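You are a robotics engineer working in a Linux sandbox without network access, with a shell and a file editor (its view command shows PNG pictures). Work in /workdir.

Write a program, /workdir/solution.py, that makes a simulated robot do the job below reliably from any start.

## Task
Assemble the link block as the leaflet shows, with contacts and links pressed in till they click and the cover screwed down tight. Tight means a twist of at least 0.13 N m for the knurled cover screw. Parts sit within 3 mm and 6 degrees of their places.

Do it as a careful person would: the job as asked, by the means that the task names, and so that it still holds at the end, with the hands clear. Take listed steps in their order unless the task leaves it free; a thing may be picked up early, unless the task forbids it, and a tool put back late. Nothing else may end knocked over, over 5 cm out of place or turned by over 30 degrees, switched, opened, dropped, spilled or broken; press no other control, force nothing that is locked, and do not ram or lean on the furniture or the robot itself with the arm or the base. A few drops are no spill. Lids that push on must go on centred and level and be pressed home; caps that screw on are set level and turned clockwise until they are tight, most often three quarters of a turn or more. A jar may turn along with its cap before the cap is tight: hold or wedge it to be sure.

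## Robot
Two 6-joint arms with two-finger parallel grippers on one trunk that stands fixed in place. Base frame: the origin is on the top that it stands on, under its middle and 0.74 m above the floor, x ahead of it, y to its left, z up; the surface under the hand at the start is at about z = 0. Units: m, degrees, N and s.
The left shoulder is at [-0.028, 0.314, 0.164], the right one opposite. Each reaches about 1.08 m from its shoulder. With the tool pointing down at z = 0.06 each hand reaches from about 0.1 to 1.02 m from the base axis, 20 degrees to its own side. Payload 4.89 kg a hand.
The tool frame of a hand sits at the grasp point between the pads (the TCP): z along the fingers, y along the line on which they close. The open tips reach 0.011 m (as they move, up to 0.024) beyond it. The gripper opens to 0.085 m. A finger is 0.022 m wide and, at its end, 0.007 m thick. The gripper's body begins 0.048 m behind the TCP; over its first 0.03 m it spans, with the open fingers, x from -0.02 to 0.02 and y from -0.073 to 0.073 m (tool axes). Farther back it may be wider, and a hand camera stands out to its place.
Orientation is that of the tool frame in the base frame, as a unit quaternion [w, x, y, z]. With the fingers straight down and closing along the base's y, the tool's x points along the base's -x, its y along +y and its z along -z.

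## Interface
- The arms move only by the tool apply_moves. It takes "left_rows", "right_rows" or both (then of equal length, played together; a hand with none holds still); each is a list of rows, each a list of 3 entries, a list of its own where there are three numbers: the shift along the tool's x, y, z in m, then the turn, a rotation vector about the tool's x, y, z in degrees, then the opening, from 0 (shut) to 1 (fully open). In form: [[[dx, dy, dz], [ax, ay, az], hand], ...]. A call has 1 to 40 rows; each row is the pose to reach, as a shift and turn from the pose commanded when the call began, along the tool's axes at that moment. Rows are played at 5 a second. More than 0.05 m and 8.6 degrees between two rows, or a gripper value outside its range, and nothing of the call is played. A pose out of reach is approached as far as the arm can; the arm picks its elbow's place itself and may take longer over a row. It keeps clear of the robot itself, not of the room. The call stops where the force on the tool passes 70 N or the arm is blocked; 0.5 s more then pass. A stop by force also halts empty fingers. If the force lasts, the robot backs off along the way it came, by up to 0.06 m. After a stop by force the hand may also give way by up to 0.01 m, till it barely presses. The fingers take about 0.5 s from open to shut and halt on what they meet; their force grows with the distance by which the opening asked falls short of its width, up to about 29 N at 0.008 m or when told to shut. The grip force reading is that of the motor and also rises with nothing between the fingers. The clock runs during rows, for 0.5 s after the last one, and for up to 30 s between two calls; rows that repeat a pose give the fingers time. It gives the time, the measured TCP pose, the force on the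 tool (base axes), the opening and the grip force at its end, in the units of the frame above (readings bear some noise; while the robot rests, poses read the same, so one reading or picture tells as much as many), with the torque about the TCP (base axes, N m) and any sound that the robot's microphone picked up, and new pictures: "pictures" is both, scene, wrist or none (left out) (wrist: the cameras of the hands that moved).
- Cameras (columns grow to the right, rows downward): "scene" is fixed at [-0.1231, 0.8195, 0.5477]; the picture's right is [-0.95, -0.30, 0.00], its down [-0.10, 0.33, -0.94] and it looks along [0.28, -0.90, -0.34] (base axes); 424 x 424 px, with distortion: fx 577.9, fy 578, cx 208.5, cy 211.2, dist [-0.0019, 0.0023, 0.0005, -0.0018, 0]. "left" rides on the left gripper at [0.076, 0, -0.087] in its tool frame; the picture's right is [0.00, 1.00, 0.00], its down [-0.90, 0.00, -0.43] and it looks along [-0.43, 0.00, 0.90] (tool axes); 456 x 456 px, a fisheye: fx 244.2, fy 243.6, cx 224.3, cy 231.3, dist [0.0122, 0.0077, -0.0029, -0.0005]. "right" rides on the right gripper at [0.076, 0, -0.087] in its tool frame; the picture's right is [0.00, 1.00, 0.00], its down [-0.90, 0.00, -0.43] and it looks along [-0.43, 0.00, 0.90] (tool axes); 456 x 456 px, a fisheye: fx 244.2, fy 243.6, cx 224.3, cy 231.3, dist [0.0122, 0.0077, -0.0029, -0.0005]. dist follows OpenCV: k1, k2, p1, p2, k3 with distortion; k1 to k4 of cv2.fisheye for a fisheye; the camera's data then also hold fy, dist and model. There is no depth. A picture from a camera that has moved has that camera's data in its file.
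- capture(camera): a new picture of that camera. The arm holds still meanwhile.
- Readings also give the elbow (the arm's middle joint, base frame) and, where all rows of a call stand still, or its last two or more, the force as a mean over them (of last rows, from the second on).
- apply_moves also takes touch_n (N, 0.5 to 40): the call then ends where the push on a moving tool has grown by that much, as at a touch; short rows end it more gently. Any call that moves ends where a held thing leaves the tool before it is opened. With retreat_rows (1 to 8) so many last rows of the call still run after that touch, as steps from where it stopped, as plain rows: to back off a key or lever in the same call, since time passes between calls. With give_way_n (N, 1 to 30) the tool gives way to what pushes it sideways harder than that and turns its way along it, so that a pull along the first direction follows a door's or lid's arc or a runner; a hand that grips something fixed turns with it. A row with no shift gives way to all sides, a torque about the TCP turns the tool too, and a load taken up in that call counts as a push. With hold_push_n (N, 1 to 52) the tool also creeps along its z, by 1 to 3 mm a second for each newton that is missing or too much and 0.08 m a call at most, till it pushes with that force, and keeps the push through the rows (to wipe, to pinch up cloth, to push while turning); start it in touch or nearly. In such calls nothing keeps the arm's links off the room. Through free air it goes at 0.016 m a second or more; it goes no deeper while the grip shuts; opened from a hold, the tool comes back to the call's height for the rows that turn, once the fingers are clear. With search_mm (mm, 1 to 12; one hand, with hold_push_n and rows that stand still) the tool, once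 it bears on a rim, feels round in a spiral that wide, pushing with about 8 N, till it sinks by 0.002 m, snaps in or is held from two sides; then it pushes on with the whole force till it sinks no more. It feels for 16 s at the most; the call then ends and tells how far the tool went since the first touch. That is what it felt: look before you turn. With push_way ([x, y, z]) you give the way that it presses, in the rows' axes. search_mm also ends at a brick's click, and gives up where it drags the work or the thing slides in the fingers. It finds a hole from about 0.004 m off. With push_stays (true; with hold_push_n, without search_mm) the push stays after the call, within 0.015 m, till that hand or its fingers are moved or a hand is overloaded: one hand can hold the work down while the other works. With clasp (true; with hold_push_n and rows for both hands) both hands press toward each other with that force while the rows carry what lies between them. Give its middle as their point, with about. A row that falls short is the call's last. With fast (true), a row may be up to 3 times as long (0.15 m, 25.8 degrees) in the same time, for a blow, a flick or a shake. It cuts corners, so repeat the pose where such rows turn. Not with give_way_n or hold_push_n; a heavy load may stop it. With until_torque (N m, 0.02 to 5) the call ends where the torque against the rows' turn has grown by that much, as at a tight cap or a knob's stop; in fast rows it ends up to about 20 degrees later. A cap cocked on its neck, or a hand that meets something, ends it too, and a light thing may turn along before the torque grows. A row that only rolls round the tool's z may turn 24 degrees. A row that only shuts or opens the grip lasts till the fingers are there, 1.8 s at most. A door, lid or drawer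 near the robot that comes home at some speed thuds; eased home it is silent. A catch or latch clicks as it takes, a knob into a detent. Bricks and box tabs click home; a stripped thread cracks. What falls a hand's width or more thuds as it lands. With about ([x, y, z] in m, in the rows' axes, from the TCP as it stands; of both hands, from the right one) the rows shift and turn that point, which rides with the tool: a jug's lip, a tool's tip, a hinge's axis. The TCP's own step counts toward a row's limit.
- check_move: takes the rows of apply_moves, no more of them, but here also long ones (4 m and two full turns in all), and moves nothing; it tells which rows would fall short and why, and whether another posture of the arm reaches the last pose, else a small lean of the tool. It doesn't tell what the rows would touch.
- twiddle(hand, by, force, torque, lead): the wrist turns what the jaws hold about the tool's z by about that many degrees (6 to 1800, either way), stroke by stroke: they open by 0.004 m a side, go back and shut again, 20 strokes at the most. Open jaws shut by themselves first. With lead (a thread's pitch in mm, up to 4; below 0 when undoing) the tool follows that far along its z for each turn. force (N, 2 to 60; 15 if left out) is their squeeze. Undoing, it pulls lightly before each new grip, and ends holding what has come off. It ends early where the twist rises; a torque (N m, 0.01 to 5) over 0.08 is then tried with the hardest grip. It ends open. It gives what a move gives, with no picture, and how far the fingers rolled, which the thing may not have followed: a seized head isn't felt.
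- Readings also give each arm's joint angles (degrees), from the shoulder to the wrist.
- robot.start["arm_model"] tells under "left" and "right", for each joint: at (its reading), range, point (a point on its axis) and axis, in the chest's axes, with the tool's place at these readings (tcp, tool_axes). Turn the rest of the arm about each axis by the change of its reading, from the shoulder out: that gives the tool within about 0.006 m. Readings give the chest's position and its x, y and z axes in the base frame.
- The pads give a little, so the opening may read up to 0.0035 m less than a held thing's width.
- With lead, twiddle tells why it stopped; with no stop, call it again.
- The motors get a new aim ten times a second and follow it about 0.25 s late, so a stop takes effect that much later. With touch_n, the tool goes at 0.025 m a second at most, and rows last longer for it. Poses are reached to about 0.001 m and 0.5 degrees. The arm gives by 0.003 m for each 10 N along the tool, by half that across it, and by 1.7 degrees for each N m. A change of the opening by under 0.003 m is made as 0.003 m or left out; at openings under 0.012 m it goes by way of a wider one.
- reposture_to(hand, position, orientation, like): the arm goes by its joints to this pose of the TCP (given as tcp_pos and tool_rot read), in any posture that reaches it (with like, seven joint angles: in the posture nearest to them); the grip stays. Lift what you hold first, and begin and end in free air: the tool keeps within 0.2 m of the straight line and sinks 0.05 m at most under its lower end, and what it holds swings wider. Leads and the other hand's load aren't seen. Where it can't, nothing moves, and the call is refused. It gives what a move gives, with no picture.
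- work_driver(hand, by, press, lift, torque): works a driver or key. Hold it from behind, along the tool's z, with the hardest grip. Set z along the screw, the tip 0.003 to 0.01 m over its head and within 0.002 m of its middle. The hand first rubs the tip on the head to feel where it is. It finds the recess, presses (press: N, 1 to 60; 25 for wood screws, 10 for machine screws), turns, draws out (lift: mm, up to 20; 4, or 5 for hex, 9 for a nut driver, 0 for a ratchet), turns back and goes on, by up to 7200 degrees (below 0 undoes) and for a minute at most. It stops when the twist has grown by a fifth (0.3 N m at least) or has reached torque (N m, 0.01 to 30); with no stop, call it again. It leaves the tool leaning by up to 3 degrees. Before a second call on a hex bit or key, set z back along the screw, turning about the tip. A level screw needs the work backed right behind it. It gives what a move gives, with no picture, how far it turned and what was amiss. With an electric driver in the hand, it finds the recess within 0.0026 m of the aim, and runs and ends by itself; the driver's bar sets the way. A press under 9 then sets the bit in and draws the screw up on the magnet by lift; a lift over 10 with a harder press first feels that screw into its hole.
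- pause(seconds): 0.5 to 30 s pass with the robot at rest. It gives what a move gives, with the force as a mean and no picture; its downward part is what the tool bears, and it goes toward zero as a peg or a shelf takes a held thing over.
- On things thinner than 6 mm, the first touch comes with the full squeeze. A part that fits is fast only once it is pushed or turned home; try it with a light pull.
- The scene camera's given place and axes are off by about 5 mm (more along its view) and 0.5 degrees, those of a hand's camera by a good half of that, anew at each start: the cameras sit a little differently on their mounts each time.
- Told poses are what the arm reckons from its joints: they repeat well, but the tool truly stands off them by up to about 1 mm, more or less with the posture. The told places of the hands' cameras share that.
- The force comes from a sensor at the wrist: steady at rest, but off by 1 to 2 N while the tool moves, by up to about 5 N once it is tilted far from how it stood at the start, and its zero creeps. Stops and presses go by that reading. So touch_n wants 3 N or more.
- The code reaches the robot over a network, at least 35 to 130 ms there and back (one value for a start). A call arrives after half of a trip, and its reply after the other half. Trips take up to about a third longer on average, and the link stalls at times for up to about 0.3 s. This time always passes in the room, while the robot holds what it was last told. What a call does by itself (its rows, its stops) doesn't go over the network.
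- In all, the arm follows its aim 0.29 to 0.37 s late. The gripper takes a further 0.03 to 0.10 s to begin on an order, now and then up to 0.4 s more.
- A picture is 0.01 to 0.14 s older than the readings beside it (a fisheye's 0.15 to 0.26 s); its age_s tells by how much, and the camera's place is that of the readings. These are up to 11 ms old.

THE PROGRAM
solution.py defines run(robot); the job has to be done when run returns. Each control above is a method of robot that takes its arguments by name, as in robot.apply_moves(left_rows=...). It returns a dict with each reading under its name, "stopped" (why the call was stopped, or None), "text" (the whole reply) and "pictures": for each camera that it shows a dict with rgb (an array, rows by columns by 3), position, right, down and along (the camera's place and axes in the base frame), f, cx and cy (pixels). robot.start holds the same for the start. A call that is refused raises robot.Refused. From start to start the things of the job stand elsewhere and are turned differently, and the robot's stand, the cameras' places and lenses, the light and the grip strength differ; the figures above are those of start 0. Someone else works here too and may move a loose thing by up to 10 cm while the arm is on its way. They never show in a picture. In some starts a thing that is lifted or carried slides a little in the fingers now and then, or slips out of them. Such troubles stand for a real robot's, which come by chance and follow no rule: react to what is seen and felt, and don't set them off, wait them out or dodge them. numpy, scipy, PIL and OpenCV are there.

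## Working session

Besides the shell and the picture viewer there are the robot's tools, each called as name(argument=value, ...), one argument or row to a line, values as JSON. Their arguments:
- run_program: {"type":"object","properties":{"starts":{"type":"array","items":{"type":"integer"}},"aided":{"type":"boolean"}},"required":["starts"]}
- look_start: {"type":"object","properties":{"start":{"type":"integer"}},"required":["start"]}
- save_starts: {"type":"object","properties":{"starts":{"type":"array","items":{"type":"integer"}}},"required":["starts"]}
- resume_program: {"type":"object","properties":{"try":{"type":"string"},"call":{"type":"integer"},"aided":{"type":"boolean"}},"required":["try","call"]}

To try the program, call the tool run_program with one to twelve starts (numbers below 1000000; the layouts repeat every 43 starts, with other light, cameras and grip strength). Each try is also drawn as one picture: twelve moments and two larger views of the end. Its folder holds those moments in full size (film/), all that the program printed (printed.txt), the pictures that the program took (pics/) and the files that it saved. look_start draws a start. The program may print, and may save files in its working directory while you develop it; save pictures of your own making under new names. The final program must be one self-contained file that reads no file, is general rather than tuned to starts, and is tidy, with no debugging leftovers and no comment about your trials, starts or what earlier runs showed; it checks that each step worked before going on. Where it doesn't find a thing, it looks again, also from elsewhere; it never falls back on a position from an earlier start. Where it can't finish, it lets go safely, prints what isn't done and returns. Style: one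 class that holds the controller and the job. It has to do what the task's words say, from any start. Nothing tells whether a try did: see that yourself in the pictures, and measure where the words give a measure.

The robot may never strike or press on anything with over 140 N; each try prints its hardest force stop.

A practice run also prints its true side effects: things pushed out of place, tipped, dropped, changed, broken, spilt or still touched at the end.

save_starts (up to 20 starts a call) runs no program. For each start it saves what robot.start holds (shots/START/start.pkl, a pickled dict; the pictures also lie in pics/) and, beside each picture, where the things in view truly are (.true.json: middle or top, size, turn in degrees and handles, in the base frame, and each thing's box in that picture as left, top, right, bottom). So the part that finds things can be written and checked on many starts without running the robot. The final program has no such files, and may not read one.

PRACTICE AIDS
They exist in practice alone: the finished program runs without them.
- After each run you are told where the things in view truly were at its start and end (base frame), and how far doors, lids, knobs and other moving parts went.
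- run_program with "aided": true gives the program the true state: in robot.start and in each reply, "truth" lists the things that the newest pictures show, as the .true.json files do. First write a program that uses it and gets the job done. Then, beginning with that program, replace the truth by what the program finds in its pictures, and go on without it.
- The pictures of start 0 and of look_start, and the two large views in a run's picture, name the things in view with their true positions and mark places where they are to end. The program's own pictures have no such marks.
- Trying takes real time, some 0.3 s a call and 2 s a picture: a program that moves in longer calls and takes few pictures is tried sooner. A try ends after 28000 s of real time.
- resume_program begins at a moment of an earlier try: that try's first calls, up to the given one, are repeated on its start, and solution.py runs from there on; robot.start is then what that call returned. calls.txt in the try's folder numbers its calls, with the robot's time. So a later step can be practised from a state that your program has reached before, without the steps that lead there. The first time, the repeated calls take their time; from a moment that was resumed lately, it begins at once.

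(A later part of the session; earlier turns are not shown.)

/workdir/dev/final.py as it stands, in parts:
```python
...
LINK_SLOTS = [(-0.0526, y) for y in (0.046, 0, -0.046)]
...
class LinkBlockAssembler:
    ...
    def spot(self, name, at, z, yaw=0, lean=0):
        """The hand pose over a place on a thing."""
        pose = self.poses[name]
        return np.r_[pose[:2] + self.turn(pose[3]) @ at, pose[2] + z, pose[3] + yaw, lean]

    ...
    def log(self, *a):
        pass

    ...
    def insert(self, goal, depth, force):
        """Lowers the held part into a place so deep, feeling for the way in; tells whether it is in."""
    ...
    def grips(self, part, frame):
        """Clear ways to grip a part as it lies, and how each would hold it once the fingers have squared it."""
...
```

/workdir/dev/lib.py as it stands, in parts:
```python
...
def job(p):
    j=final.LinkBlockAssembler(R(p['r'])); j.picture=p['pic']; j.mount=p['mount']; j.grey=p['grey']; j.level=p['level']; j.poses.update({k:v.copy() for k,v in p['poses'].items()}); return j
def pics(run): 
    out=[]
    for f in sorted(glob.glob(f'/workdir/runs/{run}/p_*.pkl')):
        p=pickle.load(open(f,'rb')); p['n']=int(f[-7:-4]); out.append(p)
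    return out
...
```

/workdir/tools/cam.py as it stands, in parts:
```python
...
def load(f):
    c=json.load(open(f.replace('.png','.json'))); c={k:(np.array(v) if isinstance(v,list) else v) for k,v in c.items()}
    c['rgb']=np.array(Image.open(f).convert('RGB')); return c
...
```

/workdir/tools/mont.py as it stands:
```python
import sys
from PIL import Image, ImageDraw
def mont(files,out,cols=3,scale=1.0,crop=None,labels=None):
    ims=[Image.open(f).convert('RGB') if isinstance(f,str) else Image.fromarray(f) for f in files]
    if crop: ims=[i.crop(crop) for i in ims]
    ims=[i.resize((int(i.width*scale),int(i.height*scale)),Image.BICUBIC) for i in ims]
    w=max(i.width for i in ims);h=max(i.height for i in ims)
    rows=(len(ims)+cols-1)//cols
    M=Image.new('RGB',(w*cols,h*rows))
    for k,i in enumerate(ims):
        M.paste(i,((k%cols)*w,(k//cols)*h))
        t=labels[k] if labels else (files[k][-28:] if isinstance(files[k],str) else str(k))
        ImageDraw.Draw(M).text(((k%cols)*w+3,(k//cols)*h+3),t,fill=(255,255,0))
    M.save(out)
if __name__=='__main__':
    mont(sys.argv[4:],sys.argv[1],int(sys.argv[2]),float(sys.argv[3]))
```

```bash
cd /workdir; sed -n 820,1250p dev/final.py; cat dev/tail.py dev/entry_drop.py
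```

```text
                    known[key] = self.reaches(*self.approach(goal), goal, goal + [0, 0, 0.05, 0, 0])
                if not known[key]:
                    break
            else:
                return grip, end
        return None

    def resting_frames(self, part):
        """Sets of frames for a part laid on the contact tray; a barrier has to jut out over an edge."""
        places = [((0.086, 0), 0), ((-0.086, 0), 180)] + [((x, y), 90 * np.sign(y)) for y in (-0.058, 0.058)
                                                          for x in (-0.03, 0.03)]
        if part.kind != 'barrier':
            places = [((0.04, 0), 180), ((-0.04, 0), 0)] + [(np.multiply(at, 0.75), yaw) for at, yaw in places]
        for at, yaw in places:
            axes, middle = self.frame('contact tray', at, TRAY_TOP, yaw)
            frames = []
            for tilt, roll in product((90, 110), range(90, 450, {'screw': 45, 'contact': 90}.get(part.kind, 180))):
                lying = axes @ Rotation.from_euler('YZ', [tilt, roll], degrees=True).as_matrix()
                frames.append((lying, middle - axes[:, 0] * SHAPES[part.kind][-1][3] / 2
                               - [0, 0, (self.corners(part.kind) @ lying[2]).min()]))
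            yield frames

    def plan(self, part, frame):
        """A transfer that stands a part in its slot, or else one that lays it where that can be done next."""
        upright = [self.frame(part.tray, part.slot, FEET[part.kind][0], yaw)
                   for yaw in range(0, 360, 30 if SHAPES[part.kind][0][4] else 180)]

        def to_slot(grips):
            return self.reachable(self.transfers(part, [grip for grip in grips if not grip.skew], upright,
                                                 TRAY_TOP - FEET[part.kind][0] - 0.005))

        grips = self.grips(part, frame)
        transfer = to_slot(grips)
        if transfer:
            return *transfer, True
        for frames in self.resting_frames(part):
            transfer = self.reachable(self.transfers(part, grips, frames, 0.005))
            if transfer and to_slot(self.grips(part, frames[0])):
                return *transfer, False
        raise RuntimeError(f'a {part.kind} lies where the hand cannot take it')

    def retrieve(self, part, may_stay):
        """Stands a part that went astray in its slot again; true if it may stay in the block and stands there."""
        near = self.here()[:2]
        self.rise()
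        self.survey()
        for _ in range(6):
            self.hover(part.tray, part.slot, CLEAR, -90, 15)
            frame = axes, origin = self.locate(part, near)
            if part.kind == 'barrier' and axes[2, 2] < 0:
                frame = axes, origin = axes * (1, -1, -1), origin + axes[:, 2] * SHAPES['barrier'][0][3]
            in_tray, in_block = [axes[2, 2] > 0.975 and np.linalg.norm((origin - seat)[:2]) < 0.005
                                 and origin[2] < seat[2] + 0.007 for _, seat in self.seats(part)]
            if in_tray or in_block and may_stay:
                return not in_tray
            self.opening['left'] = 1 if part.kind == 'barrier' else 0.5
            self.move(np.r_[HUB, -90, 0])
            grip, end, upright = self.plan(part, frame)
            self.log('plan', grip.pose, grip.width, grip.skew, grip.merit, end, upright)
            try:
                self.opening['left'] = grip.opening
                for waypoint in self.approach(grip.pose):
                    self.move(waypoint)
                self.take(grip.pose, grip.width, grip.opening, 0.005)
                for waypoint in self.approach(grip.pose)[::-1] + self.approach(end):
                    self.move(waypoint)
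                self.insert(end, 0.008 if upright else 0.03, 4)
                self.release(grip.opening)
            except LookupError:
                self.held = None
            near = self.here()[:2]
            self.rise(HUB[2])
            self.move(self.approach(self.here())[0])
        raise RuntimeError(f'a {part.kind} could not be stood in its slot again')

    # ------------------------------------------------------------------- job

    def survey(self):
        """Finds the things of the kit, or makes sure that they are still where they were."""
        self.travel(OVERVIEWS[0])
        for name in OUTLINES:
            pose, known = self.search(name), self.poses.get(name)
            if pose is None and known is None:
                self.find(name)
            elif pose is not None and (known is None or np.abs(pose - known)[:2].max() > 0.003):
                self.poses[name] = pose
        if not self.raised['cover']:
            self.poses['stand'] = self.poses['cover'].copy()

    def prepare(self):
        self.move((0.38, 0.06, 0.25, 0, 0))
        for place in ((0.3, -0.27, 0.38), (0.3, -0.2, 0.64), (0.13, -0.07, 0.62)):
            self.move((*place, 0, 0), hand='right')
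        self.calibrate()
        self.survey()

    def fit_parts(self, kind, bring, secure):
        """Brings each part of a kind to the block and secures it, fetching it back if it goes astray."""
        for part in [part for part in self.parts if part.kind == kind and not part.fitted]:
            placed = False
            for _ in range(8):
                try:
                    if not placed:
                        self.clicked = False
                        bring(part)
                        placed = True
                    secure(part)
                    break
                except LookupError as trouble:
                    print(f'A {kind} needs another go: {trouble}.')
                    self.held = None
                    placed = self.retrieve(part, not placed)
            else:
                raise RuntimeError(f'a {kind} could not be fitted')
            part.fitted = True
            self.press_again()

    def press_again(self):
        """Presses contacts and links home once more if something was heard to pop out."""
        for _ in range(2):
            if self.popped and not self.raised['cover']:
                self.popped = False
                fitted = [part for part in self.parts if part.fitted]
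                for part in [part for part in fitted if part.kind == 'link'] or fitted:
                    self.hover('base', part.place, 0.1, -90)
                    self.press(part.place, FEET[part.kind][1] + SHAPES[part.kind][-1][3], 36)

    def bring_contact(self, part):
        self.opening['left'] = 0.3
        self.hover('contact tray', self.under_camera(part.slot, -90), 0.07, -90, height=0.11)
        image, _, xy = self.top_view(self.spot('contact tray', part.slot, 0.044), (0.04, 0.04), 0.0003)
        glint = cv2.morphologyEx(image[..., 0], cv2.MORPH_OPEN, np.ones((5, 5))) / np.median(image[..., 0])
        metal = np.maximum(self.likeness(image, 'brass'), np.clip(glint * 4 - 7, -1, 1))
        i, j, yaw, score = self.rectangles(metal, (0.0132, 0.0165), 0.0003, 0.002, 1)[0]
        self.log('contact', xy[i, j], yaw, score, xy[i, j] - self.spot('contact tray', part.slot, 0)[:2])
        tray = self.poses['contact tray']
        at, yaw = (xy[i, j] - tray[:2]) @ self.turn(tray[3]), yaw - 90 - tray[3]
        if score < 0.45 or np.linalg.norm(at - part.slot) > 0.007:
            raise LookupError('it does not stand in its hole')
        self.hover('contact tray', at, 0.06, yaw, height=0.06)
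        self.take(self.spot('contact tray', at, 0.027, yaw), 0.013, 0.3)
        self.install('base', part.place, 0.034, -90, 0, 0.02, 17, (0, 0, 0.09))

    def secure_contact(self, part):
        self.click_home(part)
        self.fill(part.place, (0.02, 0.022))

    def fit_contacts(self):
        self.fit_parts('contact', self.bring_contact, self.secure_contact)

    def slide_tray(self):
        """Draws the link tray away from the right arm's foot if the links are out of reach there."""
        for shift in np.arange(0, 0.041, 0.005):
            poses = [self.spot('link tray', slot, z, -90, 20) + [shift - 0.008, 0, 0, 0, 0]
                     for slot in LINK_SLOTS for z in (0.08, 0.025, 0.08)]
            if self.reaches(*poses):
                break
        self.log('slide', shift)
        if shift:
            self.opening['left'] = 0.17
            self.hover('link tray', BARRIER_SLOTS[1], 0.07)
            self.move(self.spot('link tray', BARRIER_SLOTS[1], 0.06))
            self.lower(self.level + 0.023, 8)
            self.fingers(0)
            self.feel([shift, 0, 0], 12, 0.003)
            self.fingers(0.17)
            self.poses['link tray'][0] += shift

    def sort_links(self):
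        """Tells by the handles' colours which link stands in which slot."""
        for at in ((0.02, 0.046), (-0.03, 0.06), (0.05, 0.08)):
            self.hover('link tray', at, CLEAR, -90, 10)
            handles = [self.top_view(self.spot('link tray', slot, 0.036), (0.012, 0.006), 0.001,
                                     self.poses['link tray'][3])[0] for slot in LINK_SLOTS]
            shares = np.array([[self.likeness(handle, colour).mean() for handle in handles] for colour in PHASES])
            self.log('colours', shares)
            phases, slots = linear_sum_assignment(-shares)
            if (shares[phases, slots] > 0).sum() >= 2:
                for part, slot in zip([part for part in self.parts if part.kind == 'link'], slots):
                    part.slot = LINK_SLOTS[slot]
                return
        raise RuntimeError('the colours of the links could not be told')

    def pick(self, part, z, width, opening, leans):
        """Takes a part from the link tray, leaning as little as the arm's reach allows; gives the lean."""
        self.opening['left'] = opening
        self.move(np.r_[self.here()[:2], max(self.here()[2], CLEAR), self.here()[3:]], step=0.02)
        for lean in leans:
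            goal = self.spot('link tray', part.slot, z, -90, lean)
            above = goal + [0, 0, CLEAR - z, 0, 0]
            if self.reaches(above, goal - [0.002, 0.002, 0, 0, 0], above + [0.005, -0.015, 0, 0, 0]):
                break
        self.hover('link tray', part.slot, 0.07, -90, lean)
        self.take(self.spot('link tray', part.slot, z, -90, lean), width, opening)
        return lean

    def bring_link(self, part):
        lean = self.pick(part, 0.0255, 0.024, 0.42, (20, 28))
        self.install('base', part.place, 0.0615, -90, lean, 0.007, 15, (0, 0, 0.1))

    def fit_links(self):
        self.opening['left'] = 0.42
        self.hover('link tray', (0.04, 0.046), CLEAR, -90, 10)
        self.slide_tray()
        self.sort_links()
        self.fit_parts('link', self.bring_link, self.click_home)

    def bring_barrier(self, part):
        lean = self.pick(part, 0.019, 0.076, 1, (0, 10, 20))
        self.install('base', part.place, 0.038, -90, lean, 0.008, 5, (0, -0.01, 0.11))
        self.rise(0.09)

    def barrier_offsets(self):
        """How far the top of each barrier stands outward of its groove; None where there is none."""
        self.hover('base', self.under_camera((0, 0), -90), 0.09, -90, height=0.09)
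        image = self.top_view(self.spot('base', (0, 0), 0.067), (0.06, 0.06), 0.0002, self.poses['base'][3])[0]
        white, offsets = np.median(image.min(-1), 0), []
        middle = len(white) // 2
        for side in (white[middle:], white[middle::-1]):
            fall = (side[:-8] - side[8:])[75:140]
            offsets.append((fall.argmax() + 79) * 0.0002 - 0.0215 if fall.max() > 0.25 else None)
        self.log('barriers', str(offsets))
        return offsets

    def secure_barrier(self, part):
        """Pinches the barriers upright for as long as they lean in their grooves."""
        grooves = GROOVES[:GROOVES.index(part.place) + 1]
        for _ in range(5):
            offsets = self.barrier_offsets()[:len(grooves)]
            if offsets[-1] is None:
                raise LookupError('it does not stand in its groove')
            leaning = [groove for groove, offset in zip(grooves, offsets) if abs(offset or 0) > 0.0008]
            if not leaning:
                break
            for _, y in leaning:
                self.opening['left'] = 0.17
                self.hover('base', (0.028, y), 0.09, height=0.09)
                self.move(self.spot('base', (0.028, y), 0.075))
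                if not self.lower(self.spot('base', (0.028, y), 0.059)[2], 4):
                    self.fingers(0)
                    self.fingers(0.17)
                self.rise(0.09)
        self.fill(part.place, (0.08, 0.008))

    def fit_barriers(self):
        self.fit_parts('barrier', self.bring_barrier, self.secure_barrier)

    def find_cover(self):
        """Finds the cover on its stand, on the block or on the bench."""
        for overview in OVERVIEWS:
            self.travel(overview)
            for height in (0, COVER_RISE + 0.002, -0.022):
                self.raised['cover'] = height
                pose = self.search('cover')
                if pose is not None:
                    self.poses['cover'] = pose
                    return
        raise RuntimeError('the cover was not found')

    def cover_lies_flat(self):
        for y in (0.05, -0.05):
            self.rise(0.1)
            self.move(self.spot('base', (0, y), 0.1, -90))
            if abs(self.press((0, y), 0.073, 5)) > 0.0023:
                return False
        return True

    def fit_cover(self):
        for _ in range(6):
            try:
                self.opening['left'] = 0.4
                self.hover('cover', self.under_camera((0, 0), 0, 0, 0.04), 0.09)
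                self.hover('cover', (0, 0), 0.07, height=0.07)
                self.take(self.spot('cover', (0, 0), 0.0275), 0.018, 0.4)
                self.install('base', (0, 0), 0.0275 + COVER_RISE, 0, 0, 0.004, 5, (0.045, 0, CLEAR))
                if self.cover_lies_flat():
                    self.raised['cover'] = COVER_RISE
                    self.poses['cover'] = self.poses['base'] + [0, 0, COVER_RISE, 0]
                    return
            except LookupError as trouble:
                print(f'The cover needs another go: {trouble}.')
                self.held = None
            self.find_cover()
        raise RuntimeError('the cover could not be fitted')

    def bring_screw(self, part):
        lean = self.pick(part, 0.0215, 0.02, 0.38, (20, 28))
        self.install('cover', part.place, 0.0375, -90, lean, 0.004, 4, (0, -0.015, 0.068))

    def twiddle(self, by, torque):
        """Turns the screw between the fingers; tells whether the twist rose."""
        stopped = self.note(self.robot.twiddle(hand='left', by=by, force=15, lead=float(np.sign(by)), torque=torque))
        self.aim['left'] = self.tool()
        return 'twist' in (stopped or '')

    def secure_screw(self, part):
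        """Turns a screw till it is tight and its head is down on the cover."""
        proud = 0.0065
        for _ in range(4):
            self.opening['left'] = 0.36
            self.hover('cover', part.place, 0.078)
            self.move(self.spot('cover', part.place, 0.053))
            self.lower(self.spot('cover', part.place, 0.0305 + min(proud, 0.0055))[2], 6)
            if abs(self.fingers(0) - 0.02) > 0.003:
                self.fingers(0.36)
                raise LookupError('it does not stand in its hole')
            tight = any(self.twiddle(900, 0.17) for _ in range(3))
            self.fingers(0.36)
            self.rise(0.11)
            self.poses['base'] = self.poses['cover'] - [0, 0, COVER_RISE, 0]
            proud = self.press(part.place, 0.086, 5)
            if tight and proud < 0.002:
                return
            if tight:
                self.fingers(0.36)
                self.lower(self.here()[2] - 0.0245 + proud, 6)
                self.twiddle(-720, 0.5)
                self.fingers(0.36)
        raise RuntimeError('a screw does not go tight')

    def fit_screws(self):
        self.fit_parts('screw', self.bring_screw, self.secure_screw)

    def withdraw(self):
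        """Sets down whatever the hand holds and takes the hand clear."""
        try:
            if self.held:
                self.put_back()
            self.travel(OVERVIEWS[0], look=False)
        except (LookupError, RuntimeError, self.robot.Refused) as trouble:
            print(f'The hand could not be taken clear: {trouble}.')

    def assemble(self):
        steps = [('finding the kit', self.prepare), ('contacts', self.fit_contacts), ('links', self.fit_links),
                 ('barriers', self.fit_barriers), ('cover', self.fit_cover), ('cover screws', self.fit_screws)]
        try:
            while steps:
                steps[0][1]()
                steps.pop(0)
            print('The link block is assembled.')
        except (LookupError, RuntimeError, self.robot.Refused) as trouble:
            print(f'Stopped, because {trouble}. Not done: {", ".join(name for name, _ in steps)}.')
        self.withdraw()


def run(robot):
    LinkBlockAssembler(robot).assemble()


import pickle as _pk, sys as _sys, traceback as _tb
class _Spy:
    def __init__(s, robot):
        s._r = robot; s.start = robot.start; s.Refused = robot.Refused; s.n = 0; s.f = open('log.txt', 'w'); s.job = None
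    def w(s, *a):
        def f(x):
            if isinstance(x, str): return x
            try: return np.array2string(np.asarray(x, float), precision=4, suppress_small=True, max_line_width=300).replace('\n', '')
            except Exception: return str(x)
        print(*[f(x) for x in a], file=s.f, flush=True)
    def __getattr__(s, name):
        def call(**k):
            r = getattr(s._r, name)(**k); s.n += 1
            who = '<'.join([f.name for f in _tb.extract_stack()[::-1] if f.name not in ('call', 'play', 'run', '<module>', 'assemble', '<lambda>', '_run_code', '_run_module_as_main')][:3])
            if name == 'check_move':
                s.w(f'#{s.n} check', r['text'][:110].replace('\n', ' ')); return r
            extra = [l for l in r['text'].split('\n') if not l.startswith(('left_', 'right_', 'chest', 'time_s', 'left joints', 'right joints', 'pictures', 'hardest', 'stops so'))]
            q = r['left_tool_rot']; R = Rotation.from_quat([*q[1:], q[0]]).as_matrix(); tip = np.array(r['left_tcp_pos']) + R[:, 2] * TIP
            s.w(f"#{s.n} t{r['time_s']} {who}", (tip * 1e3).round(1), 'F', r['left_force'], 'o', r['left_opening'], r['left_finger_force'], {a: b for a, b in k.items() if 'rows' not in a and a != 'pictures'} or '',
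                str(extra or '').replace('the force on the tool changed by as much as was asked', 'TOUCH').replace("; the commanded pose now lies on the row's line, as far along as the tool got", ''))
            for c, p in r.get('pictures', {}).items():
                _pk.dump({'pic': p, 'r': {a: b for a, b in r.items() if a != 'pictures'}, 'who': who, 'mount': s.job.mount, 'grey': s.job.grey, 'level': s.job.level, 'poses': dict(s.job.poses)}, open(f'p_{s.n:03d}.pkl', 'wb'))
            if r.get('pictures') and 'truth' in r:
                for t in r['truth']:
                    d = np.array(t['centre']) - tip
                    if np.hypot(*d[:2]) < 0.02 and d[2] > -0.035 and r['left_finger_force'] > 10 and 'base' not in t['name']:
                        s.w('      held', t['name'], (R.T @ d * 1e3).round(1), 'yaw', t['yaw'], 'tilt', t['tilt'])
            return r
        return call
def run(robot):
    spy = _Spy(robot); job = LinkBlockAssembler(spy); spy.job = job; job.log = lambda *a: spy.w('   >>', *a)
    try:
        DEV_ENTRY(job) if 'DEV_ENTRY' in globals() else job.assemble()
    except Exception:
        spy.w(_tb.format_exc()); print(_tb.format_exc()[-300:])
def _restore(j, run, n):
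    import glob
    f = [f for f in sorted(glob.glob(f'/workdir/runs/{run}/p_*.pkl')) if int(f[-7:-4]) <= n][-1]
    p = _pk.load(open(f, 'rb')); j.mount, j.grey, j.level, j.poses = p['mount'], p['grey'], p['level'], p['poses']
def _truth(j, name):
    j.play([[[0, 0, 0], [0, 0, 0], j.opening['left']]], pictures='wrist'); r = j.state
    return [t for t in r['truth'] if name in t['name'] and t['centre'][1] < 0.1]
def DEV_ENTRY(j, P=0.45):
    import random
    rnd = random.Random(int(abs(j.state['left_tcp_pos'][0] * 1e4)) + SEED)
    real_take, real_retrieve, seen = j.take, j.retrieve, set()
    def take(goal, width, opening, slack=0.0018):
        key = (round(goal[0], 2), round(goal[1], 2), width)
        first = slack < 0.004 and not any(k[2] == width and abs(k[0] - key[0]) + abs(k[1] - key[1]) < 0.015 for k in seen)
        seen.add(key)
        if not (first and rnd.random() < PROB.get(width, P)):
            return real_take(goal, width, opening, slack)
        rise = j.rise; h = rnd.uniform(0.05, 0.125)
        j.rise = lambda *a: rise(h)
        try: real_take(goal, width, opening, slack)
        finally: j.rise = rise
        j.held = None; j.fingers(min((width + 0.004) / 0.085, 1)); j.log('DROP', h)
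        raise LookupError('DROP')
    j.take = take
    j.assemble()
SEED = 0
PROB = {0.013: 0.4, 0.024: 0.6, 0.076: 0.7, 0.018: 0.6, 0.02: 0.7}
```

```bash
cd /workdir; grep -n -A0 '' runs/034_start27/log.txt | awk -F: '{print}' | sed -n '/#170 /,/#215 /p' | cut -c1-330; cat dev/lib.py
```

```text
234:#170 t336.0 move<take<take [332.9 -20.5 150. ] F [ 0.8 -0.7  0.7] o 0.0271 0.  
235:#171 t343.4 feel<lower<take [333.3 -20.4  23.3] F [ 0.9 -1.2  0.5] o 0.0271 0.1 {'touch_n': 6} 
236:#172 t344.8 fingers<take<take [333.3 -20.3  23.3] F [ 1.1 -1.3  0.7] o 0.0161 22.6  
237:#173 t346.8 feel<take<take [333.3 -20.3  43.1] F [ 0.8 -1.2  0.4] o 0.0161 23.3 {'touch_n': 15} 
238:#174 t349.0 move<rise<take [333.2 -20.  124.9] F [ 1.  -0.7  0.2] o 0.0161 22.6  
239:#175 t350.1 move<retrieve<fit_parts [333.2 -20.1 150.1] F [ 0.3 -1.  -0.7] o 0.0161 22.7  
240:#176 t352.1 move<retrieve<fit_parts [ 270.4 -200.2  150.6] F [-0.3  0.6 -0.8] o 0.0161 22.4  
241:#177 t355.2 move<retrieve<fit_parts [ 270.8 -199.9  150.2] F [ 1.   0.4 -0.2] o 0.0161 23.4  
242:#178 t357.6 move<retrieve<fit_parts [293.6   9.7 150.2] F [-0.1 -0.4  0. ] o 0.0161 22.2  
243:#179 t359.8 move<insert<retrieve [294.    9.6  49.5] F [-0.3  0.1  0.1] o 0.0161 22.4  
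244:#180 t361.6 feel<lower<insert [293.7   9.8  39.7] F [-0.7  0.7  2.4] o 0.0161 22.8 {'touch_n': 4} ["stopped in row 6 (left hand): TOUCH"]
245:#181 t368.0 insert<retrieve<fit_parts [293.6  12.2  28.2] F [0.1 0.5 3.3] o 0.0161 23.3 {'hold_push_n': 9, 'search_mm': 6, 'push_way': [-0.7674668634904822, -0.00023802880148499073, 0.6410885717171777]} ['the left tool went since the first touch: [-0.0003, 0.0024, -0.0117]', 'stopped in row 3 (left hand): it sank and bears a
246:   >> insert [-0.      0.0024  0.0006 -0.0333 -0.7268] 0. 1.
247:#182 t369.4 fingers<release<retrieve [293.6  12.3  28.2] F [-0.3  0.7  1.2] o 0.0265 0.  
248:#183 t371.7 move<rise<retrieve [293.7  12.9 149.8] F [0.5 0.9 0.5] o 0.0265 0.  
249:#184 t374.1 move<retrieve<fit_parts [ 269.2 -199.8  151. ] F [0.  1.1 0.8] o 0.0265 0.2  
250:#185 t376.5 move<travel<hover [292.9  10.9 124.4] F [-0.1 -0.1 -0.2] o 0.0265 0.  
251:   >> confirm contact tray [ 0.2957 -0.0221 -0.      4.9363] 0.8926
252:#186 check every row is in reach
253:#187 t378.3 move<travel<look_at [293.6 -37.2 169.9] F [-0.1  0.2 -0.3] o 0. 16.8  
254:#188 check every row is in reach
255:#189 t380.4 move<travel<look_at [181.6 -65.5 109.4] F [ 0.   0.  -0.1] o 0. 16.7  
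256:#190 check every row is in reach
257:#191 t382.6 move<travel<look_at [291.2  24.  110.1] F [-0.6  0.4 -0.9] o 0. 16.3  
258:#192 check every row is in reach
259:#193 t384.9 move<travel<look_at [401.3 -65.7 109.7] F [-0.6  0.7 -0.5] o 0. 16.7  
260:   >> locate [0.2915 0.0035] [0.2933 0.0119 0.004 ] [ 0.005  -0.0058  1.    ] [ 0.4415 -0.8972 -0.0074] 0.7517
261:#194 t387.8 move<travel<hover [299.5 -65.3 110.3] F [ 0.   0.2 -0.4] o 0.026 0.1  
262:#195 t389.4 move<travel<hover [299.5 -65.   69.9] F [-0.3  1.1  0.9] o 0.026 0.1  
263:   >> confirm contact tray [ 0.2951 -0.022  -0.0003  4.9023] 0.92
264:   >> contact [0.2926 0.0109] -54. 0.9005 [0.0003 0.    ]
265:#196 t392.5 move<travel<hover [292.4  10.8  59.6] F [ 0.5  0.5 -0.6] o 0.026 0.  
266:   >> confirm contact tray [ 0.2953 -0.0218  0.0003  4.9395] 0.8767
267:#197 t393.6 move<take<take [292.5  10.7  59.6] F [ 0.7  0.5 -0.7] o 0.026 0.  
268:#198 t396.4 feel<lower<take [292.5  10.7  27.2] F [ 0.2  0.7 -0.4] o 0.026 0. {'touch_n': 6} 
269:#199 t397.8 fingers<take<take [292.5  11.   27.2] F [ 0.1  1.  -0.6] o 0.0131 22.8  
270:#200 t399.6 feel<take<take [292.8  10.8  42.8] F [-0.9  1.2  2.1] o 0.014 0. {'touch_n': 15} ['stopped in row 7 (left hand): the force on the tool passed its limit at 70 N (the readings are from after the stop); the commanded pose is now the measured one']
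271:#201 t401.5 move<rise<take [292.7  11.1 124.2] F [-0.2 -0.2  0. ] o 0. 18.5  
272:#202 t406.5 move<travel<survey [ 359.9 -200.3  230.1] F [ 0.1  0.7 -0.4] o 0. 18.5  
273:   >> search base [ 0.3448 -0.2254 -0.     19.8104] 0.6274
274:   >> search contact tray [ 0.2971 -0.0234 -0.0003  4.6303] 0.9153
275:   >> search link tray [ 0.269  -0.4238 -0.0027 10.4238] 0.7047
276:   >> search cover [ 0.2188 -0.221  -0.0002 -5.7721] 0.6644
277:#203 t411.1 move<travel<hover [292.4  10.6 125.1] F [-0.5  0.5  0. ] o 0. 18.4  
278:   >> confirm contact tray [ 0.297  -0.0244 -0.      4.5489] 0.8724
279:#204 check every row is in reach
280:#205 t412.9 move<travel<look_at [292.1 -38.4 169.9] F [-0.7  0.2  0. ] o 0. 18.8  
281:#206 check every row is in reach
282:#207 t415.0 move<travel<look_at [183.5 -67.5 109.4] F [0.3 0.6 0. ] o 0. 18.3  
283:#208 check every row is in reach
284:#209 t417.2 move<travel<look_at [292.5  22.9 109.8] F [0.  0.3 0.2] o 0. 18.4  
285:#210 check every row is in reach
286:#211 t419.4 move<travel<look_at [403.4 -67.5 109.7] F [-1.   1.  -0.6] o 0. 18.9  
287:   >> locate [0.293 0.002] [0.2949 0.0096 0.0039] [ 0.0024 -0.0032  1.    ] [ 0.4563 -0.8898 -0.0039] 0.8009
288:#212 t422.4 move<travel<hover [300.2 -66.6 110.2] F [0.7 0.1 0.2] o 0.026 0.  
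289:#213 t423.9 move<travel<hover [300.3 -67.5  69.9] F [0.1 1.1 0.3] o 0.026 0.  
290:   >> confirm contact tray [ 0.2968 -0.024  -0.0001  4.551 ] 0.9159
291:   >> contact [0.2942 0.0092] -51. 0.9158 [0.     0.0003]
292:#214 t426.8 move<travel<hover [294.2   9.   59.6] F [0.  0.1 0.6] o 0.026 0.1  
293:   >> confirm contact tray [ 0.297  -0.0241  0.0001  4.5558] 0.8767
294:#215 t428.0 move<take<take [294.2   9.   59.6] F [0.  0.3 0.5] o 0.026 0.  
import sys, pickle, glob, importlib, numpy as np, cv2
sys.path[:0]=['/workdir/tools','/workdir/dev']
from mont import mont
import final
from final import *
np.set_printoptions(precision=2,suppress=True,linewidth=200)
class R:
    def __init__(s,r): s.start=dict(r,arm_model={'right':{'point':[[0.06,-0.42,0]]}})
def job(p):
    j=final.LinkBlockAssembler(R(p['r'])); j.picture=p['pic']; j.mount=p['mount']; j.grey=p['grey']; j.level=p['level']; j.poses.update({k:v.copy() for k,v in p['poses'].items()}); return j
def pics(run): 
    out=[]
    for f in sorted(glob.glob(f'/workdir/runs/{run}/p_*.pkl')):
        p=pickle.load(open(f,'rb')); p['n']=int(f[-7:-4]); out.append(p)
    return out
def one(run,n):
    p=pickle.load(open(f'/workdir/runs/{run}/p_{n:03d}.pkl','rb')); p['n']=n; return p
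def th(p,n): return [t for t in p['r']['truth'] if n in t['name'] and t['centre'][1]<0.07]
def draw(j,name,pose,s=2,crop=(0,456)):
    cam=j.camera(); m=j.models[name]; im=cv2.resize(cam['rgb'],None,fx=s,fy=s,interpolation=cv2.INTER_CUBIC)
    pts=j.placed(m,pose); px=j.project(cam,pts)
    out=np.c_[m[:,3:5]@j.turn(pose[3]).T,np.zeros(len(m))]; facing=((cam['place']-pts)*out).sum(1)>0
    for q,k,f in zip(px,m[:,5],facing):
        if k==(RIM if f else FOOT): continue
        cv2.circle(im,(int((q[0]+.5)*s*16-8),int((q[1]+.5)*s*16-8)),12,[(255,0,0),(0,255,0),(255,255,0),(255,0,255),(0,255,255),(255,0,0),(255,255,255),(255,128,0)][int(k)%8],-1,cv2.LINE_AA,4)
    return im[crop[0]*s:crop[1]*s]
def cases(pat='028_*'):
    out=[]
    for d in sorted(glob.glob(f'/workdir/runs/{pat}')):
        for c in pickle.load(open(d+'/cases.pkl','rb')):
            c['run']=d.split('/')[-1]; out.append(c)
    return out
```

```bash
cd /workdir; cat runs/034_start27/printed.txt | tail -20; ls runs/034_start27 | head -20; grep -l "passed its limit" runs/*/log.txt; grep -h "passed its limit" runs/*/log.txt | cut -c1-250; grep -n "200" runs/034_start27/calls.txt | head
```

```text
A contact needs another go: DROP.
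A contact needs another go: DROP.
A contact needs another go: it slipped out of the fingers.
A link needs another go: DROP.
A link needs another go: DROP.
Stopped, because a link lies where the hand cannot take it. Not done: links, barriers, cover, cover screws.
calls.txt
film
film.png
log.txt
p_005.pkl
p_006.pkl
p_008.pkl
p_010.pkl
p_011.pkl
p_012.pkl
p_014.pkl
p_016.pkl
p_017.pkl
p_025.pkl
p_026.pkl
p_028.pkl
p_030.pkl
p_032.pkl
p_034.pkl
p_036.pkl
runs/034_start27/log.txt
#200 t399.6 feel<take<take [292.8  10.8  42.8] F [-0.9  1.2  2.1] o 0.014 0. {'touch_n': 15} ['stopped in row 7 (left hand): the force on the tool passed its limit at 70 N (the readings are from after the stop); the commanded pose is now the measured
96:96 200.9 s apply_moves
200:200 399.6 s apply_moves
```

```bash
cd /workdir; grep -h "left the tool" runs/03*/log.txt | cut -c1-260 | head -30; cat dev/rec.py dev/t7.py
```

```text
#513 t1169.7 move<rise<take [ 370.  -377.4  123.8] F [ 0.5 -0.6  1.6] o 0. 30.6  ['stopped in row 6 (left hand): the held thing left the tool; the commanded pose is now the measured one']
#562 t1265.3 move<rise<take [ 363.8 -380.4  124.2] F [-0.6  0.3  0.7] o 0.028 1.3  ['heard: thud', 'stopped in row 5 (left hand): the held thing left the tool; the commanded pose is now the measured one']
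#186 t360.2 move<rise<retrieve [ 329.9 -284.6  115.1] F [-0.2  0.1 -1.8] o 0. 35.  ['stopped in row 3 (left hand): the held thing left the tool; the commanded pose is now the measured one']
#29 t57.2 move<rise<take [343.2 -64.8 125.4] F [-0.3  0.   0.2] o 0. 19.9  ['stopped in row 5 (left hand): the held thing left the tool; the commanded pose is now the measured one']
#22 t50.0 move<rise<take [377.  -56.7 125. ] F [ 0.3 -0.3  0.5] o 0. 29.3  ['stopped in row 5 (left hand): the held thing left the tool; the commanded pose is now the measured one']
#22 t50.0 move<rise<take [288.1 -49.3 124.2] F [-0.2  0.3 -0.3] o 0. 21.2  ['stopped in row 5 (left hand): the held thing left the tool; the commanded pose is now the measured one']
#68 t133.2 move<rise<take [286.7 -51.1 118.6] F [-0.2  0.6 -0.1] o 0. 21.5  ['stopped in row 4 (left hand): the held thing left the tool; the commanded pose is now the measured one']
#80 t153.9 move<rise<take [177.2 -82.7  60.2] F [-0.2 -0.3 -0.5] o 0. 22.5  ['stopped in row 2 (left hand): the held thing left the tool; the commanded pose is now the measured one']
"""trace of recoveries"""
import sys,glob,re,pickle,numpy as np
np.set_printoptions(precision=0,suppress=True)
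for pat in sys.argv[1:]:
  for d in sorted(glob.glob(f'/workdir/runs/{pat}')):
    print('==',d.split('/')[-1]); n=0; nchk=0; lastpic=None
    for l in open(d+'/log.txt'):
        l=l.rstrip()
        if l.startswith('#'):
            n=int(l[1:].split()[0])
            if 'look_at' in l: lastpic=n
            if ' check ' in l: nchk+=1
            if 'force on the tool passed' in l or 'N ' in l and 'stopped' in l and 'TOUCH' not in l or 'left the tool' in l or 'blocked' in l or 'out of reach' in l or 'thud' in l: print('    !',re.sub(r"\{.*\}|; the commanded pose.*",'',l)[:230])
        elif '>> DROP' in l: print(f'  #{n} DROP',l.split()[-1])
        elif '>> locate' in l:
            v=[np.array(x.split(),float) for x in re.findall(r'\[(.*?)\]',l)]; m=l.split()[-1]
            tr=''
            try:
                T=pickle.load(open(f'{d}/p_{lastpic:03d}.pkl','rb'))['r']['truth']
                T=[t for t in T if t['name'].split()[-1] in('contact','link','barrier','screw')]
                t=min(T,key=lambda t:np.linalg.norm(np.array(t['centre'])-v[1]-v[2]*0.015)); k=t['name'].split()[-1]
                h={'contact':.02,'link':.015,'barrier':.021,'screw':.01175}[k]
                tr=f"{k} at {np.array(t['centre'])*1e3} err {(v[1]+v[2]*h-t['centre'])*1e3} tilt {np.degrees(np.arccos(v[2][2])):.0f}/{t['tilt']}"
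            except Exception as e: tr=str(v[1]*1e3)
            print(f'    #{n} locate',tr,'az %.0f'%np.degrees(np.arctan2(v[2][1],v[2][0])),m[:4]); nchk=0
        elif '>> plan' in l:
            v=[np.array(x.split(),float) for x in re.findall(r'\[(.*?)\]',l)]; r=re.sub(r'\[.*?\]','',l).split()[2:]
            print(f'    #{n} plan',v[0]*[1e3,1e3,1e3,1,1],'->',v[1]*[1e3,1e3,1e3,1,1],'w,skew,merit,up',*r,'checks',nchk); planned=True
        elif '>> insert' in l and 'retrieve' in prev:
            v=np.array(re.findall(r'\[(.*?)\]',l)[0].split(),float); print('       insert',v[:3]*1e3,'search' if 'search_mm' in prev else '',l.split()[-1])
        prev=l
import sys,time; sys.path.insert(0,'/workdir/dev')
from t6 import *
F=pickle.load(open('/tmp/frames.pkl','rb'))
def reach(j,*poses):
    for p in poses:
        w=p[:3]-j.attitude(*p[3:])[:,2]*0.266
        d=np.hypot(w[0]-0.06,w[1]-0.42); z=j.attitude(*p[3:])[:,2]; u=(w[:2]-(0.06,0.42))/d
        a=np.arctan2(z[:2]@u,-z[2]); r=np.sqrt(d*d-0.127**2)-0.1*np.cos(a); h=w[2]-0.164-0.1*np.sin(a)
        if np.hypot(r,h)>0.80: return False
    return True
def go(i):
    cv2.setNumThreads(1)
    c,ps,j,part=setup(i); j.reaches=lambda *p: reach(j,*p); t0=time.time()
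    j.standing=lambda but: LinkBlockAssembler.standing(j,but)
    kinds=['contact','link','barrier','screw']
    j.parts=[p for p in j.parts if kinds.index(p.kind)>=kinds.index(part.kind)]
    fr=F[i]
    if part.kind=='barrier' and fr[0][2,2]<0: fr=fr[0]*(1,-1,-1),fr[1]+fr[0][:,2]*0.042
    try:
        g,end,up=j.plan(part,fr); pose=g.pose
        r=f"{'UP  ' if up else 'rest'} w{g.width*1e3:.0f} s{g.skew} m{g.merit:.2f} pick {pose[2]*1e3:.0f} {pose[3]:.0f} {pose[4]:.0f} end {end[2]*1e3:.0f} {end[3]:.0f} {end[4]:.0f}"
    except RuntimeError as e: r='NONE'
    return f"{i} {part.kind[:4]} t{c['truth']['tilt']} {r} {time.time()-t0:.0f}s"
if __name__=='__main__':
    idx=[int(a) for a in sys.argv[1:]] or sorted(F)
    for k,o in enumerate(Pool(2).map(go,idx,1)): print(o.ljust(72),end='\n' if k%2 else '')
```

```bash
cd /workdir; python3 - <<'E'
import pickle
p=pickle.load(open('runs/034_start27/p_202.pkl','rb'))
print(p['r']['text'])
print([k for k in p['r']])
E
sed -n '/#160 /,/#170 /p' runs/034_start27/log.txt | cut -c1-250; python3 dev/rec.py '034_start27'
```

```text
time_s: 406.5
left_tcp_pos: [0.3598, -0.2002, 0.2539]
left_tool_rot: [0.002, 0.001, 1.0, -0.003]
left_force: [0.1, 0.7, -0.4]
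left_mean force: [-0.16, 0.42, -0.22]
left_ft_torque: [-0.1, 0.04, -0.03]
left_opening: 0.0
left_finger_force: 18.5
left_joint angles: [53.0, 25.9, 0.0, 71.6, 97.8, 90.0, 52.9]
left_elbow: [0.166, 0.2681, 0.546]
right_tcp_pos: [0.1302, -0.0703, 0.6438]
right_tool_rot: [-0.001, 0.0, 1.0, 0.001]
right_force: [0.6, -0.1, 0.1]
right_mean force: [0.36, -0.16, 0.18]
right_ft_torque: [0.0, 0.11, 0.01]
right_opening: 0.0085
right_finger_force: 0.1
right_joint angles: [56.5, -3.4, 0.0, 44.0, 40.7, 89.9, 56.5]
right_elbow: [0.0401, -0.437, 0.588]
left joints allow a turn about the tool's z of: [220.0, -120.0]
chest position: [0.0001, -0.0001, 0.1642]
chest axes: [[1.0, 0.0, 0.0], [0.0, 1.0, 0.0], [0.0, 0.0, 1.0]]
stops so far: 1, the hardest at 70 N
['stopped', 'text', 'time_s', 'left_tcp_pos', 'left_tool_rot', 'left_force', 'left_mean force', 'left_ft_torque', 'left_opening', 'left_finger_force', 'left_joint angles', 'left_elbow', 'right_tcp_pos', 'right_tool_rot', 'right_force', 'right_mean force', 'right_ft_torque', 'right_opening', 'right_finger_force', 'right_joint angles', 'right_elbow', "left joints allow a turn about the tool's z of", 'chest position', 'chest axes', 'stops so far', 'truth']
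#160 t321.0 move<travel<look_at [223.7 -93.4 110.2] F [ 0.4  0.6 -0.1] o 0. 19.2  
#161 check every row is in reach
#162 t323.2 move<travel<look_at [333.6  -2.8 110.7] F [-1.   0.9 -0.6] o 0. 18.9  
#163 check every row is in reach
#164 t325.3 move<travel<look_at [422.2 -93.4 109.4] F [-0.4  0.7 -0.4] o 0. 18.1  
   >> locate [ 0.3335 -0.0235] [ 0.354  -0.0092  0.022 ] [-0.8851 -0.4655  0.0011] [ 0.0035 -0.009  -1.    ] 1.3636
#165 t328.6 move<retrieve<fit_parts [ 269.3 -199.3  150.1] F [-0.4  0.8  0. ] o 0.0421 0.  
#166 check every row is in reach
#167 check every row is in reach
   >> plan [ 0.3331 -0.0202  0.0229 27.7425 35.    ] 0.0165 0. 0.5854 [  0.2937   0.0098   0.0276 -55.2704 -50.    ] 1.
#168 t332.9 move<retrieve<fit_parts [ 270.1 -199.8  149.7] F [ 0.4  0.5 -0.5] o 0.0271 0.1  
#169 t334.9 move<retrieve<fit_parts [332.9 -20.5 150.2] F [ 0.7 -0.4  0.7] o 0.0271 0.  
#170 t336.0 move<take<take [332.9 -20.5 150. ] F [ 0.8 -0.7  0.7] o 0.0271 0.  
== 034_start27
  #23 DROP 0.0744
    #34 locate contact at [361. -48.  24.] err [-1. -0. -1.] tilt 1/0 az 29 0.73
  #122 DROP 0.0942
    #133 locate contact at [379. -19.  23.] err [-0.  1. -1.] tilt 90/90 az -98 1.39
    #139 plan [378. -18.  16. -30. -10.] -> [336. -18.  17. -85. -10.] w,skew,merit,up 0.04 -22. 0.411 0. checks 5
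    #164 locate contact at [336. -18.  23.] err [ 0. -1. -1.] tilt 90/90 az -152 1.36
    #167 plan [333. -20.  23.  28.  35.] -> [294.  10.  28. -55. -50.] w,skew,merit,up 0.0165 0. 0.5854 1. checks 2
       insert [-0.  2.  1.] search 1.
    #193 locate contact at [294.  12.  24.] err [-1. -0.  0.] tilt 0/0 az -49 0.75
    ! #200 t399.6 feel<take<take [292.8  10.8  42.8] F [-0.9  1.2  2.1] o 0.014 0.  ['stopped in row 7 (left hand): the force on the tool passed its limit at 70 N (the readings are from after the stop)
    #211 locate contact at [296.  10.  24.] err [-1. -0. -0.] tilt 0/0 az -53 0.80
    ! #275 t542.4 fingers<take<pick [ 223.8 -431.5  124.5] F [-0.3  0.7 -1.1] o 0.0281 0.1  ['heard: thud']
  #275 DROP 0.1244
    #288 locate link at [ 225. -433.   23.] err [-1. -0.  2.] tilt 1/4 az -69 0.71
  #317 DROP 0.1062
    #331 locate link at [ 237. -467.   23.] err [-1. -0.  0.] tilt 90/90 az 98 0.89
```

```bash
cd /workdir; for r in 034_start27 034_start26 034_start24; do tail -n 40 runs/$r/log.txt | grep -A40 '>> locate' | cut -c1-200; done; cat dev/t6.py
```

```text
   >> locate [ 0.3275 -0.469 ] [ 0.3297 -0.4648  0.0391] [ 0.0149 -0.0332 -0.9993] [-0.201  -0.9792  0.0296] 1.2955
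#517 t909.6 move<retrieve<fit_parts [ 269.4 -200.   149.8] F [-0.3 -0.1  0. ] o 0.0432 0.  
#518 check every row is in reach
#519 check left hand would fall short: row 5, 6, 7, 8 (row 5: the arm would meet the robot's body; short by 0.029 m and 6
#520 check every row is in reach
#521 check every row is in reach
#522 check every row is in reach
#523 check left hand would fall short: row 6, 7, 8, 9 (row 6: the arm would meet the robot's body; short by 0.029 m and 5
#524 check left hand would fall short: row 5, 6, 7, 8 (row 5: the arm would meet the robot's body; short by 0.054 m and 1
#525 check left hand would fall short: row 5, 6, 7, 8 (row 5: the arm would meet the robot's body; short by 0.042 m and 8
#526 check left hand would fall short: row 6, 7, 8, 9 (row 6: the arm would meet the robot's body; short by 0.054 m and 1
#527 check left hand would fall short: row 5, 6, 7, 8 (row 5: the arm would meet the robot's body; short by 0.063 m and 1
#528 check left hand would fall short: row 6, 7, 8, 9 (row 6: the arm would meet the robot's body; short by 0.046 m and 1
#529 check every row is in reach
#530 check left hand would fall short: row 5, 6, 7, 8, 9, 10, 11 (row 5: joint 6 at its end (1 is at the shoulder); short
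#531 check left hand would fall short: row 5, 6, 7, 8, 9, 10, 11 (row 5: joint 6 at its end (1 is at the shoulder); short
#532 check every row is in reach
#533 check left hand would fall short: row 5, 6, 7, 8, 9, 10, 11 (row 5: joint 6 at its end (1 is at the shoulder); short
#534 check left hand would fall short: row 5, 6, 7, 8, 9, 10, 11 (row 5: joint 6 at its end (1 is at the shoulder); short
#535 t915.5 move<travel<withdraw [ 360.6 -200.   229.9] F [-0.6  0.2 -0.2] o 0.0432 0.1  
   >> locate [ 0.47  -0.475] [ 0.4723 -0.4779  0.0231] [ 0.0102 -0.0111 -0.9999] [-0.8045  0.5938 -0.0148] 1.2397
#416 t915.8 move<retrieve<fit_parts [ 261.7 -198.7  153. ] F [ 0.4 -1.1  0.2] o 0.0429 0.  
#417 t919.7 move<travel<withdraw [ 354.1 -197.7  231.4] F [-0.6 -0.8  0.6] o 0.0429 0.  
import sys,time; sys.path.insert(0,'/workdir/dev')
from lib import *
from multiprocessing import Pool
C=cases()
KIND={'fork':('contact',0),'screw':('screw',11),'blade':('link',6),'barrier':('barrier',9)}
def setup(i):
    c=C[i]; kind,k0=KIND[c['name']]; ps=[one(c['run'],n) for n in c['pics']]; j=job(ps[0]); j.poses=dict(j.poses,**c['poses'],stand=c['poses']['cover']); gone=[]; part=j.parts[k0+c['key']]
    extra=[]
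    for d in C[:i]:
        if d['run']==c['run'] and d['name'] in KIND:
            gone.append(j.parts[KIND[d['name']][1]+d['key']])
            if d['name']==c['name'] or c['name']!='barrier': extra.append(d)
    j.parts=[p for p in j.parts if not any(p is g for g in gone)]
    try: F=pickle.load(open('/tmp/frames.pkl','rb'))
    except Exception: F={}
    add=sum([j.solids(KIND[d['name']][0],F[C.index(d)]) for d in extra if C.index(d) in F],[])
    st=j.standing; j.standing=lambda but: st(but)+add
    return c,ps,j,part
def go(i):
    cv2.setNumThreads(1)
    c,ps,j,part=setup(i); t=c['truth']; guess=np.array(t['centre'])+np.random.default_rng(i).normal(0,0.003,3); views=[]
    t0=time.time(); size=2*np.abs(j.corners(part.kind)).max()+0.06
    for p in ps[1:]:
        j.picture=p['pic']; views.append(j.evidence(part,guess,(size,size),0.0006))
    fr,q=j.settle(part,views,guess[:2]); mid=fr[1]+fr[0][:,2]*SHAPES[part.kind][-1][3]/2
    ims=[]
    for (score,cells,_),p in zip(views,ps[1:]):
        j.picture=p['pic']; im=np.clip(j.top_view(np.r_[guess[:2],0.016],(size,size),0.0006)[0]*150,0,255).astype(np.uint8).copy()
        im[score==0]//=2; im[...,2]=np.where(score>0,200,im[...,2])
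        m=j.paint(np.zeros(score.shape,np.uint8),cells(np.array(j.solids(part.kind,fr))),1)
        im[(m>0)&(cv2.erode(m,np.ones((3,3)))==0)]=255; n=im.shape[0]//6; ims.append(cv2.resize(im[n:-n,n:-n],(110,110)))
    while len(ims)<3: ims.append(ims[0]*0)
    tilt=np.degrees(np.arccos(fr[0][2,2]))
    return i,fr,np.hstack(ims),f"{i} {part.kind} err {((mid-t['centre'])*1e3).round(1)} tilt {tilt:.0f}/{t['tilt']} q {q:.2f} {time.time()-t0:.1f}s"
if __name__=='__main__':
    idx=[int(a) for a in sys.argv[1:]] or [i for i,c in enumerate(C) if c['name'] in KIND]
    out=Pool(2).map(go,idx,1)
    if len(sys.argv)==1: pickle.dump({o[0]:o[1] for o in out},open('/tmp/frames.pkl','wb'))
    for o in out: print(o[3])
    mont([o[2] for o in out],'/workdir/v/a.png',5,1.0 if len(idx)>15 else 1.15,labels=[str(o[0]) for o in out])
```

```bash
cd /workdir; cat > dev/t8.py <<'E'
"""planner on a logged case, reach ignored or emulated"""
import sys,re; sys.path.insert(0,'/workdir/dev')
from lib import *
def load(run,n,kind,nfit,slot=None,cover=False):
    import glob
    f=[f for f in sorted(glob.glob(f'/workdir/runs/{run}/p_*.pkl')) if int(f[-7:-4])<=n][-1]
    j=job(pickle.load(open(f,'rb'))); cur=0; fr=None
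    for l in open(f'/workdir/runs/{run}/log.txt'):
        if l.startswith('#'): cur=int(l[1:].split()[0])
        if '>> locate' in l and cur<=n:
            v=[np.array(x.split(),float) for x in re.findall(r'\[(.*?)\]',l)]
            u,_,w=np.linalg.svd(np.stack([v[3],np.cross(v[2],v[3]),v[2]],1)); fr=(u@w,v[1])
    for p in j.parts[:nfit]: p.fitted=True
    part=j.parts[nfit]; assert part.kind==kind
    return j,part,fr
if __name__=='__main__':
    j,part,fr=load('034_start27',331,'link',7)
    print(j.poses['link tray'],fr[1],[j.spot('link tray',s,0)[:2]*1e3 for s in LINK_SLOTS])
    for k in range(3):
        ls=[p for p in j.parts if p.kind=='link']; o=[s for s in LINK_SLOTS if s!=LINK_SLOTS[k]]
        for o in (o,o[::-1]):
            ls[0].slot,ls[2].slot=o; part.slot=LINK_SLOTS[k]
            print(k,LINK_SLOTS.index(o[1]),len(j.grips(part,fr)))
    j,part,fr=load('034_start26',516,'screw',11)
    g=j.grips(part,fr); print(len(g)); 
    for x in sorted(g,key=lambda x:-x.merit)[:400:20]: print(x.pose*[1e3,1e3,1e3,1,1],x.width,x.skew,round(x.merit,2))
E
python3 dev/t8.py; grep -A3 'colours' runs/034_start27/log.txt | head -3; sed -n '/#310 /,/#318 /p' runs/034_start27/log.txt | cut -c1-120
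```

```text
[ 0.27 -0.42 -0.   10.5 ] [ 0.24 -0.48  0.02] [array([ 213.95, -387.46]), array([ 222.33, -432.69]), array([ 230.72, -477.92])]
0 2 99
0 1 126
1 2 99
1 0 167
2 1 126
2 0 167
2
[ 331.62 -467.9    24.68  123.4   -50.  ] 0.02 -45 -0.59
   >> colours [[-1.  1. -1.] [-1. -1.  1.] [ 1. -1. -1.]]
#266 t528.0 move<pick<bring_link [ 288.5 -373.7  125.2] F [ 0.4  0.9 -0.8] o 0.0361 0.1  
#267 check every row is in reach
#310 t597.0 move<travel<hover [ 232.4 -477.8  124.6] F [-0.3  0.7 -1.6] o 0.0361 0.  
#311 t598.8 move<travel<hover [ 232.6 -477.6   70. ] F [-0.3  0.3 -1.3] o 0.0361 0.1  
   >> confirm link tray [ 0.2744 -0.423  -0.0002 10.4973] 0.5944
#312 t600.0 move<take<take [ 231.3 -478.3   69.8] F [ 0.1  0.7 -0.9] o 0.0361 0.  
#313 t603.3 feel<lower<take [ 231.6 -478.4   25.2] F [-0.6  0.6 -0.8] o 0.0361 0. {'touch_n': 6} 
#314 t604.7 fingers<take<take [ 231.8 -478.3   25.3] F [ 0.3  0.7 -0.2] o 0.0239 22.7  
#315 t606.6 feel<take<take [ 231.6 -478.2   44.9] F [ 0.6  0.6 -1.4] o 0.0239 22.7 {'touch_n': 15} 
#316 t608.4 move<rise<take [ 231.6 -478.3  106.1] F [ 0.1  0.3 -1.2] o 0.0239 22.9  
#317 t609.7 fingers<take<pick [ 231.6 -478.3  106.1] F [-0.2  0.6 -0.8] o 0.0281 0.  
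   >> DROP 0.1062
#318 t610.9 move<rise<retrieve [ 231.7 -478.5  124.8] F [ 0.3  0.5 -1. ] o 0.0281 0.  
```

```bash
cd /workdir; python3 - <<'E'
import sys; sys.path.insert(0,'/workdir/dev')
from lib import *
ims=[]
for run,ns in (('034_start27',(325,327,329,331)),('034_start26',(510,512,514,516))):
    P=[p for p in pics(run) if ns[0]-1<=p['n']<=ns[-1]]
    ims+=[p['pic']['rgb'][:280] for p in P[-3:]]
mont(ims,'/workdir/v/a.png',3,1.0)
E
```

```text
(no output)
```

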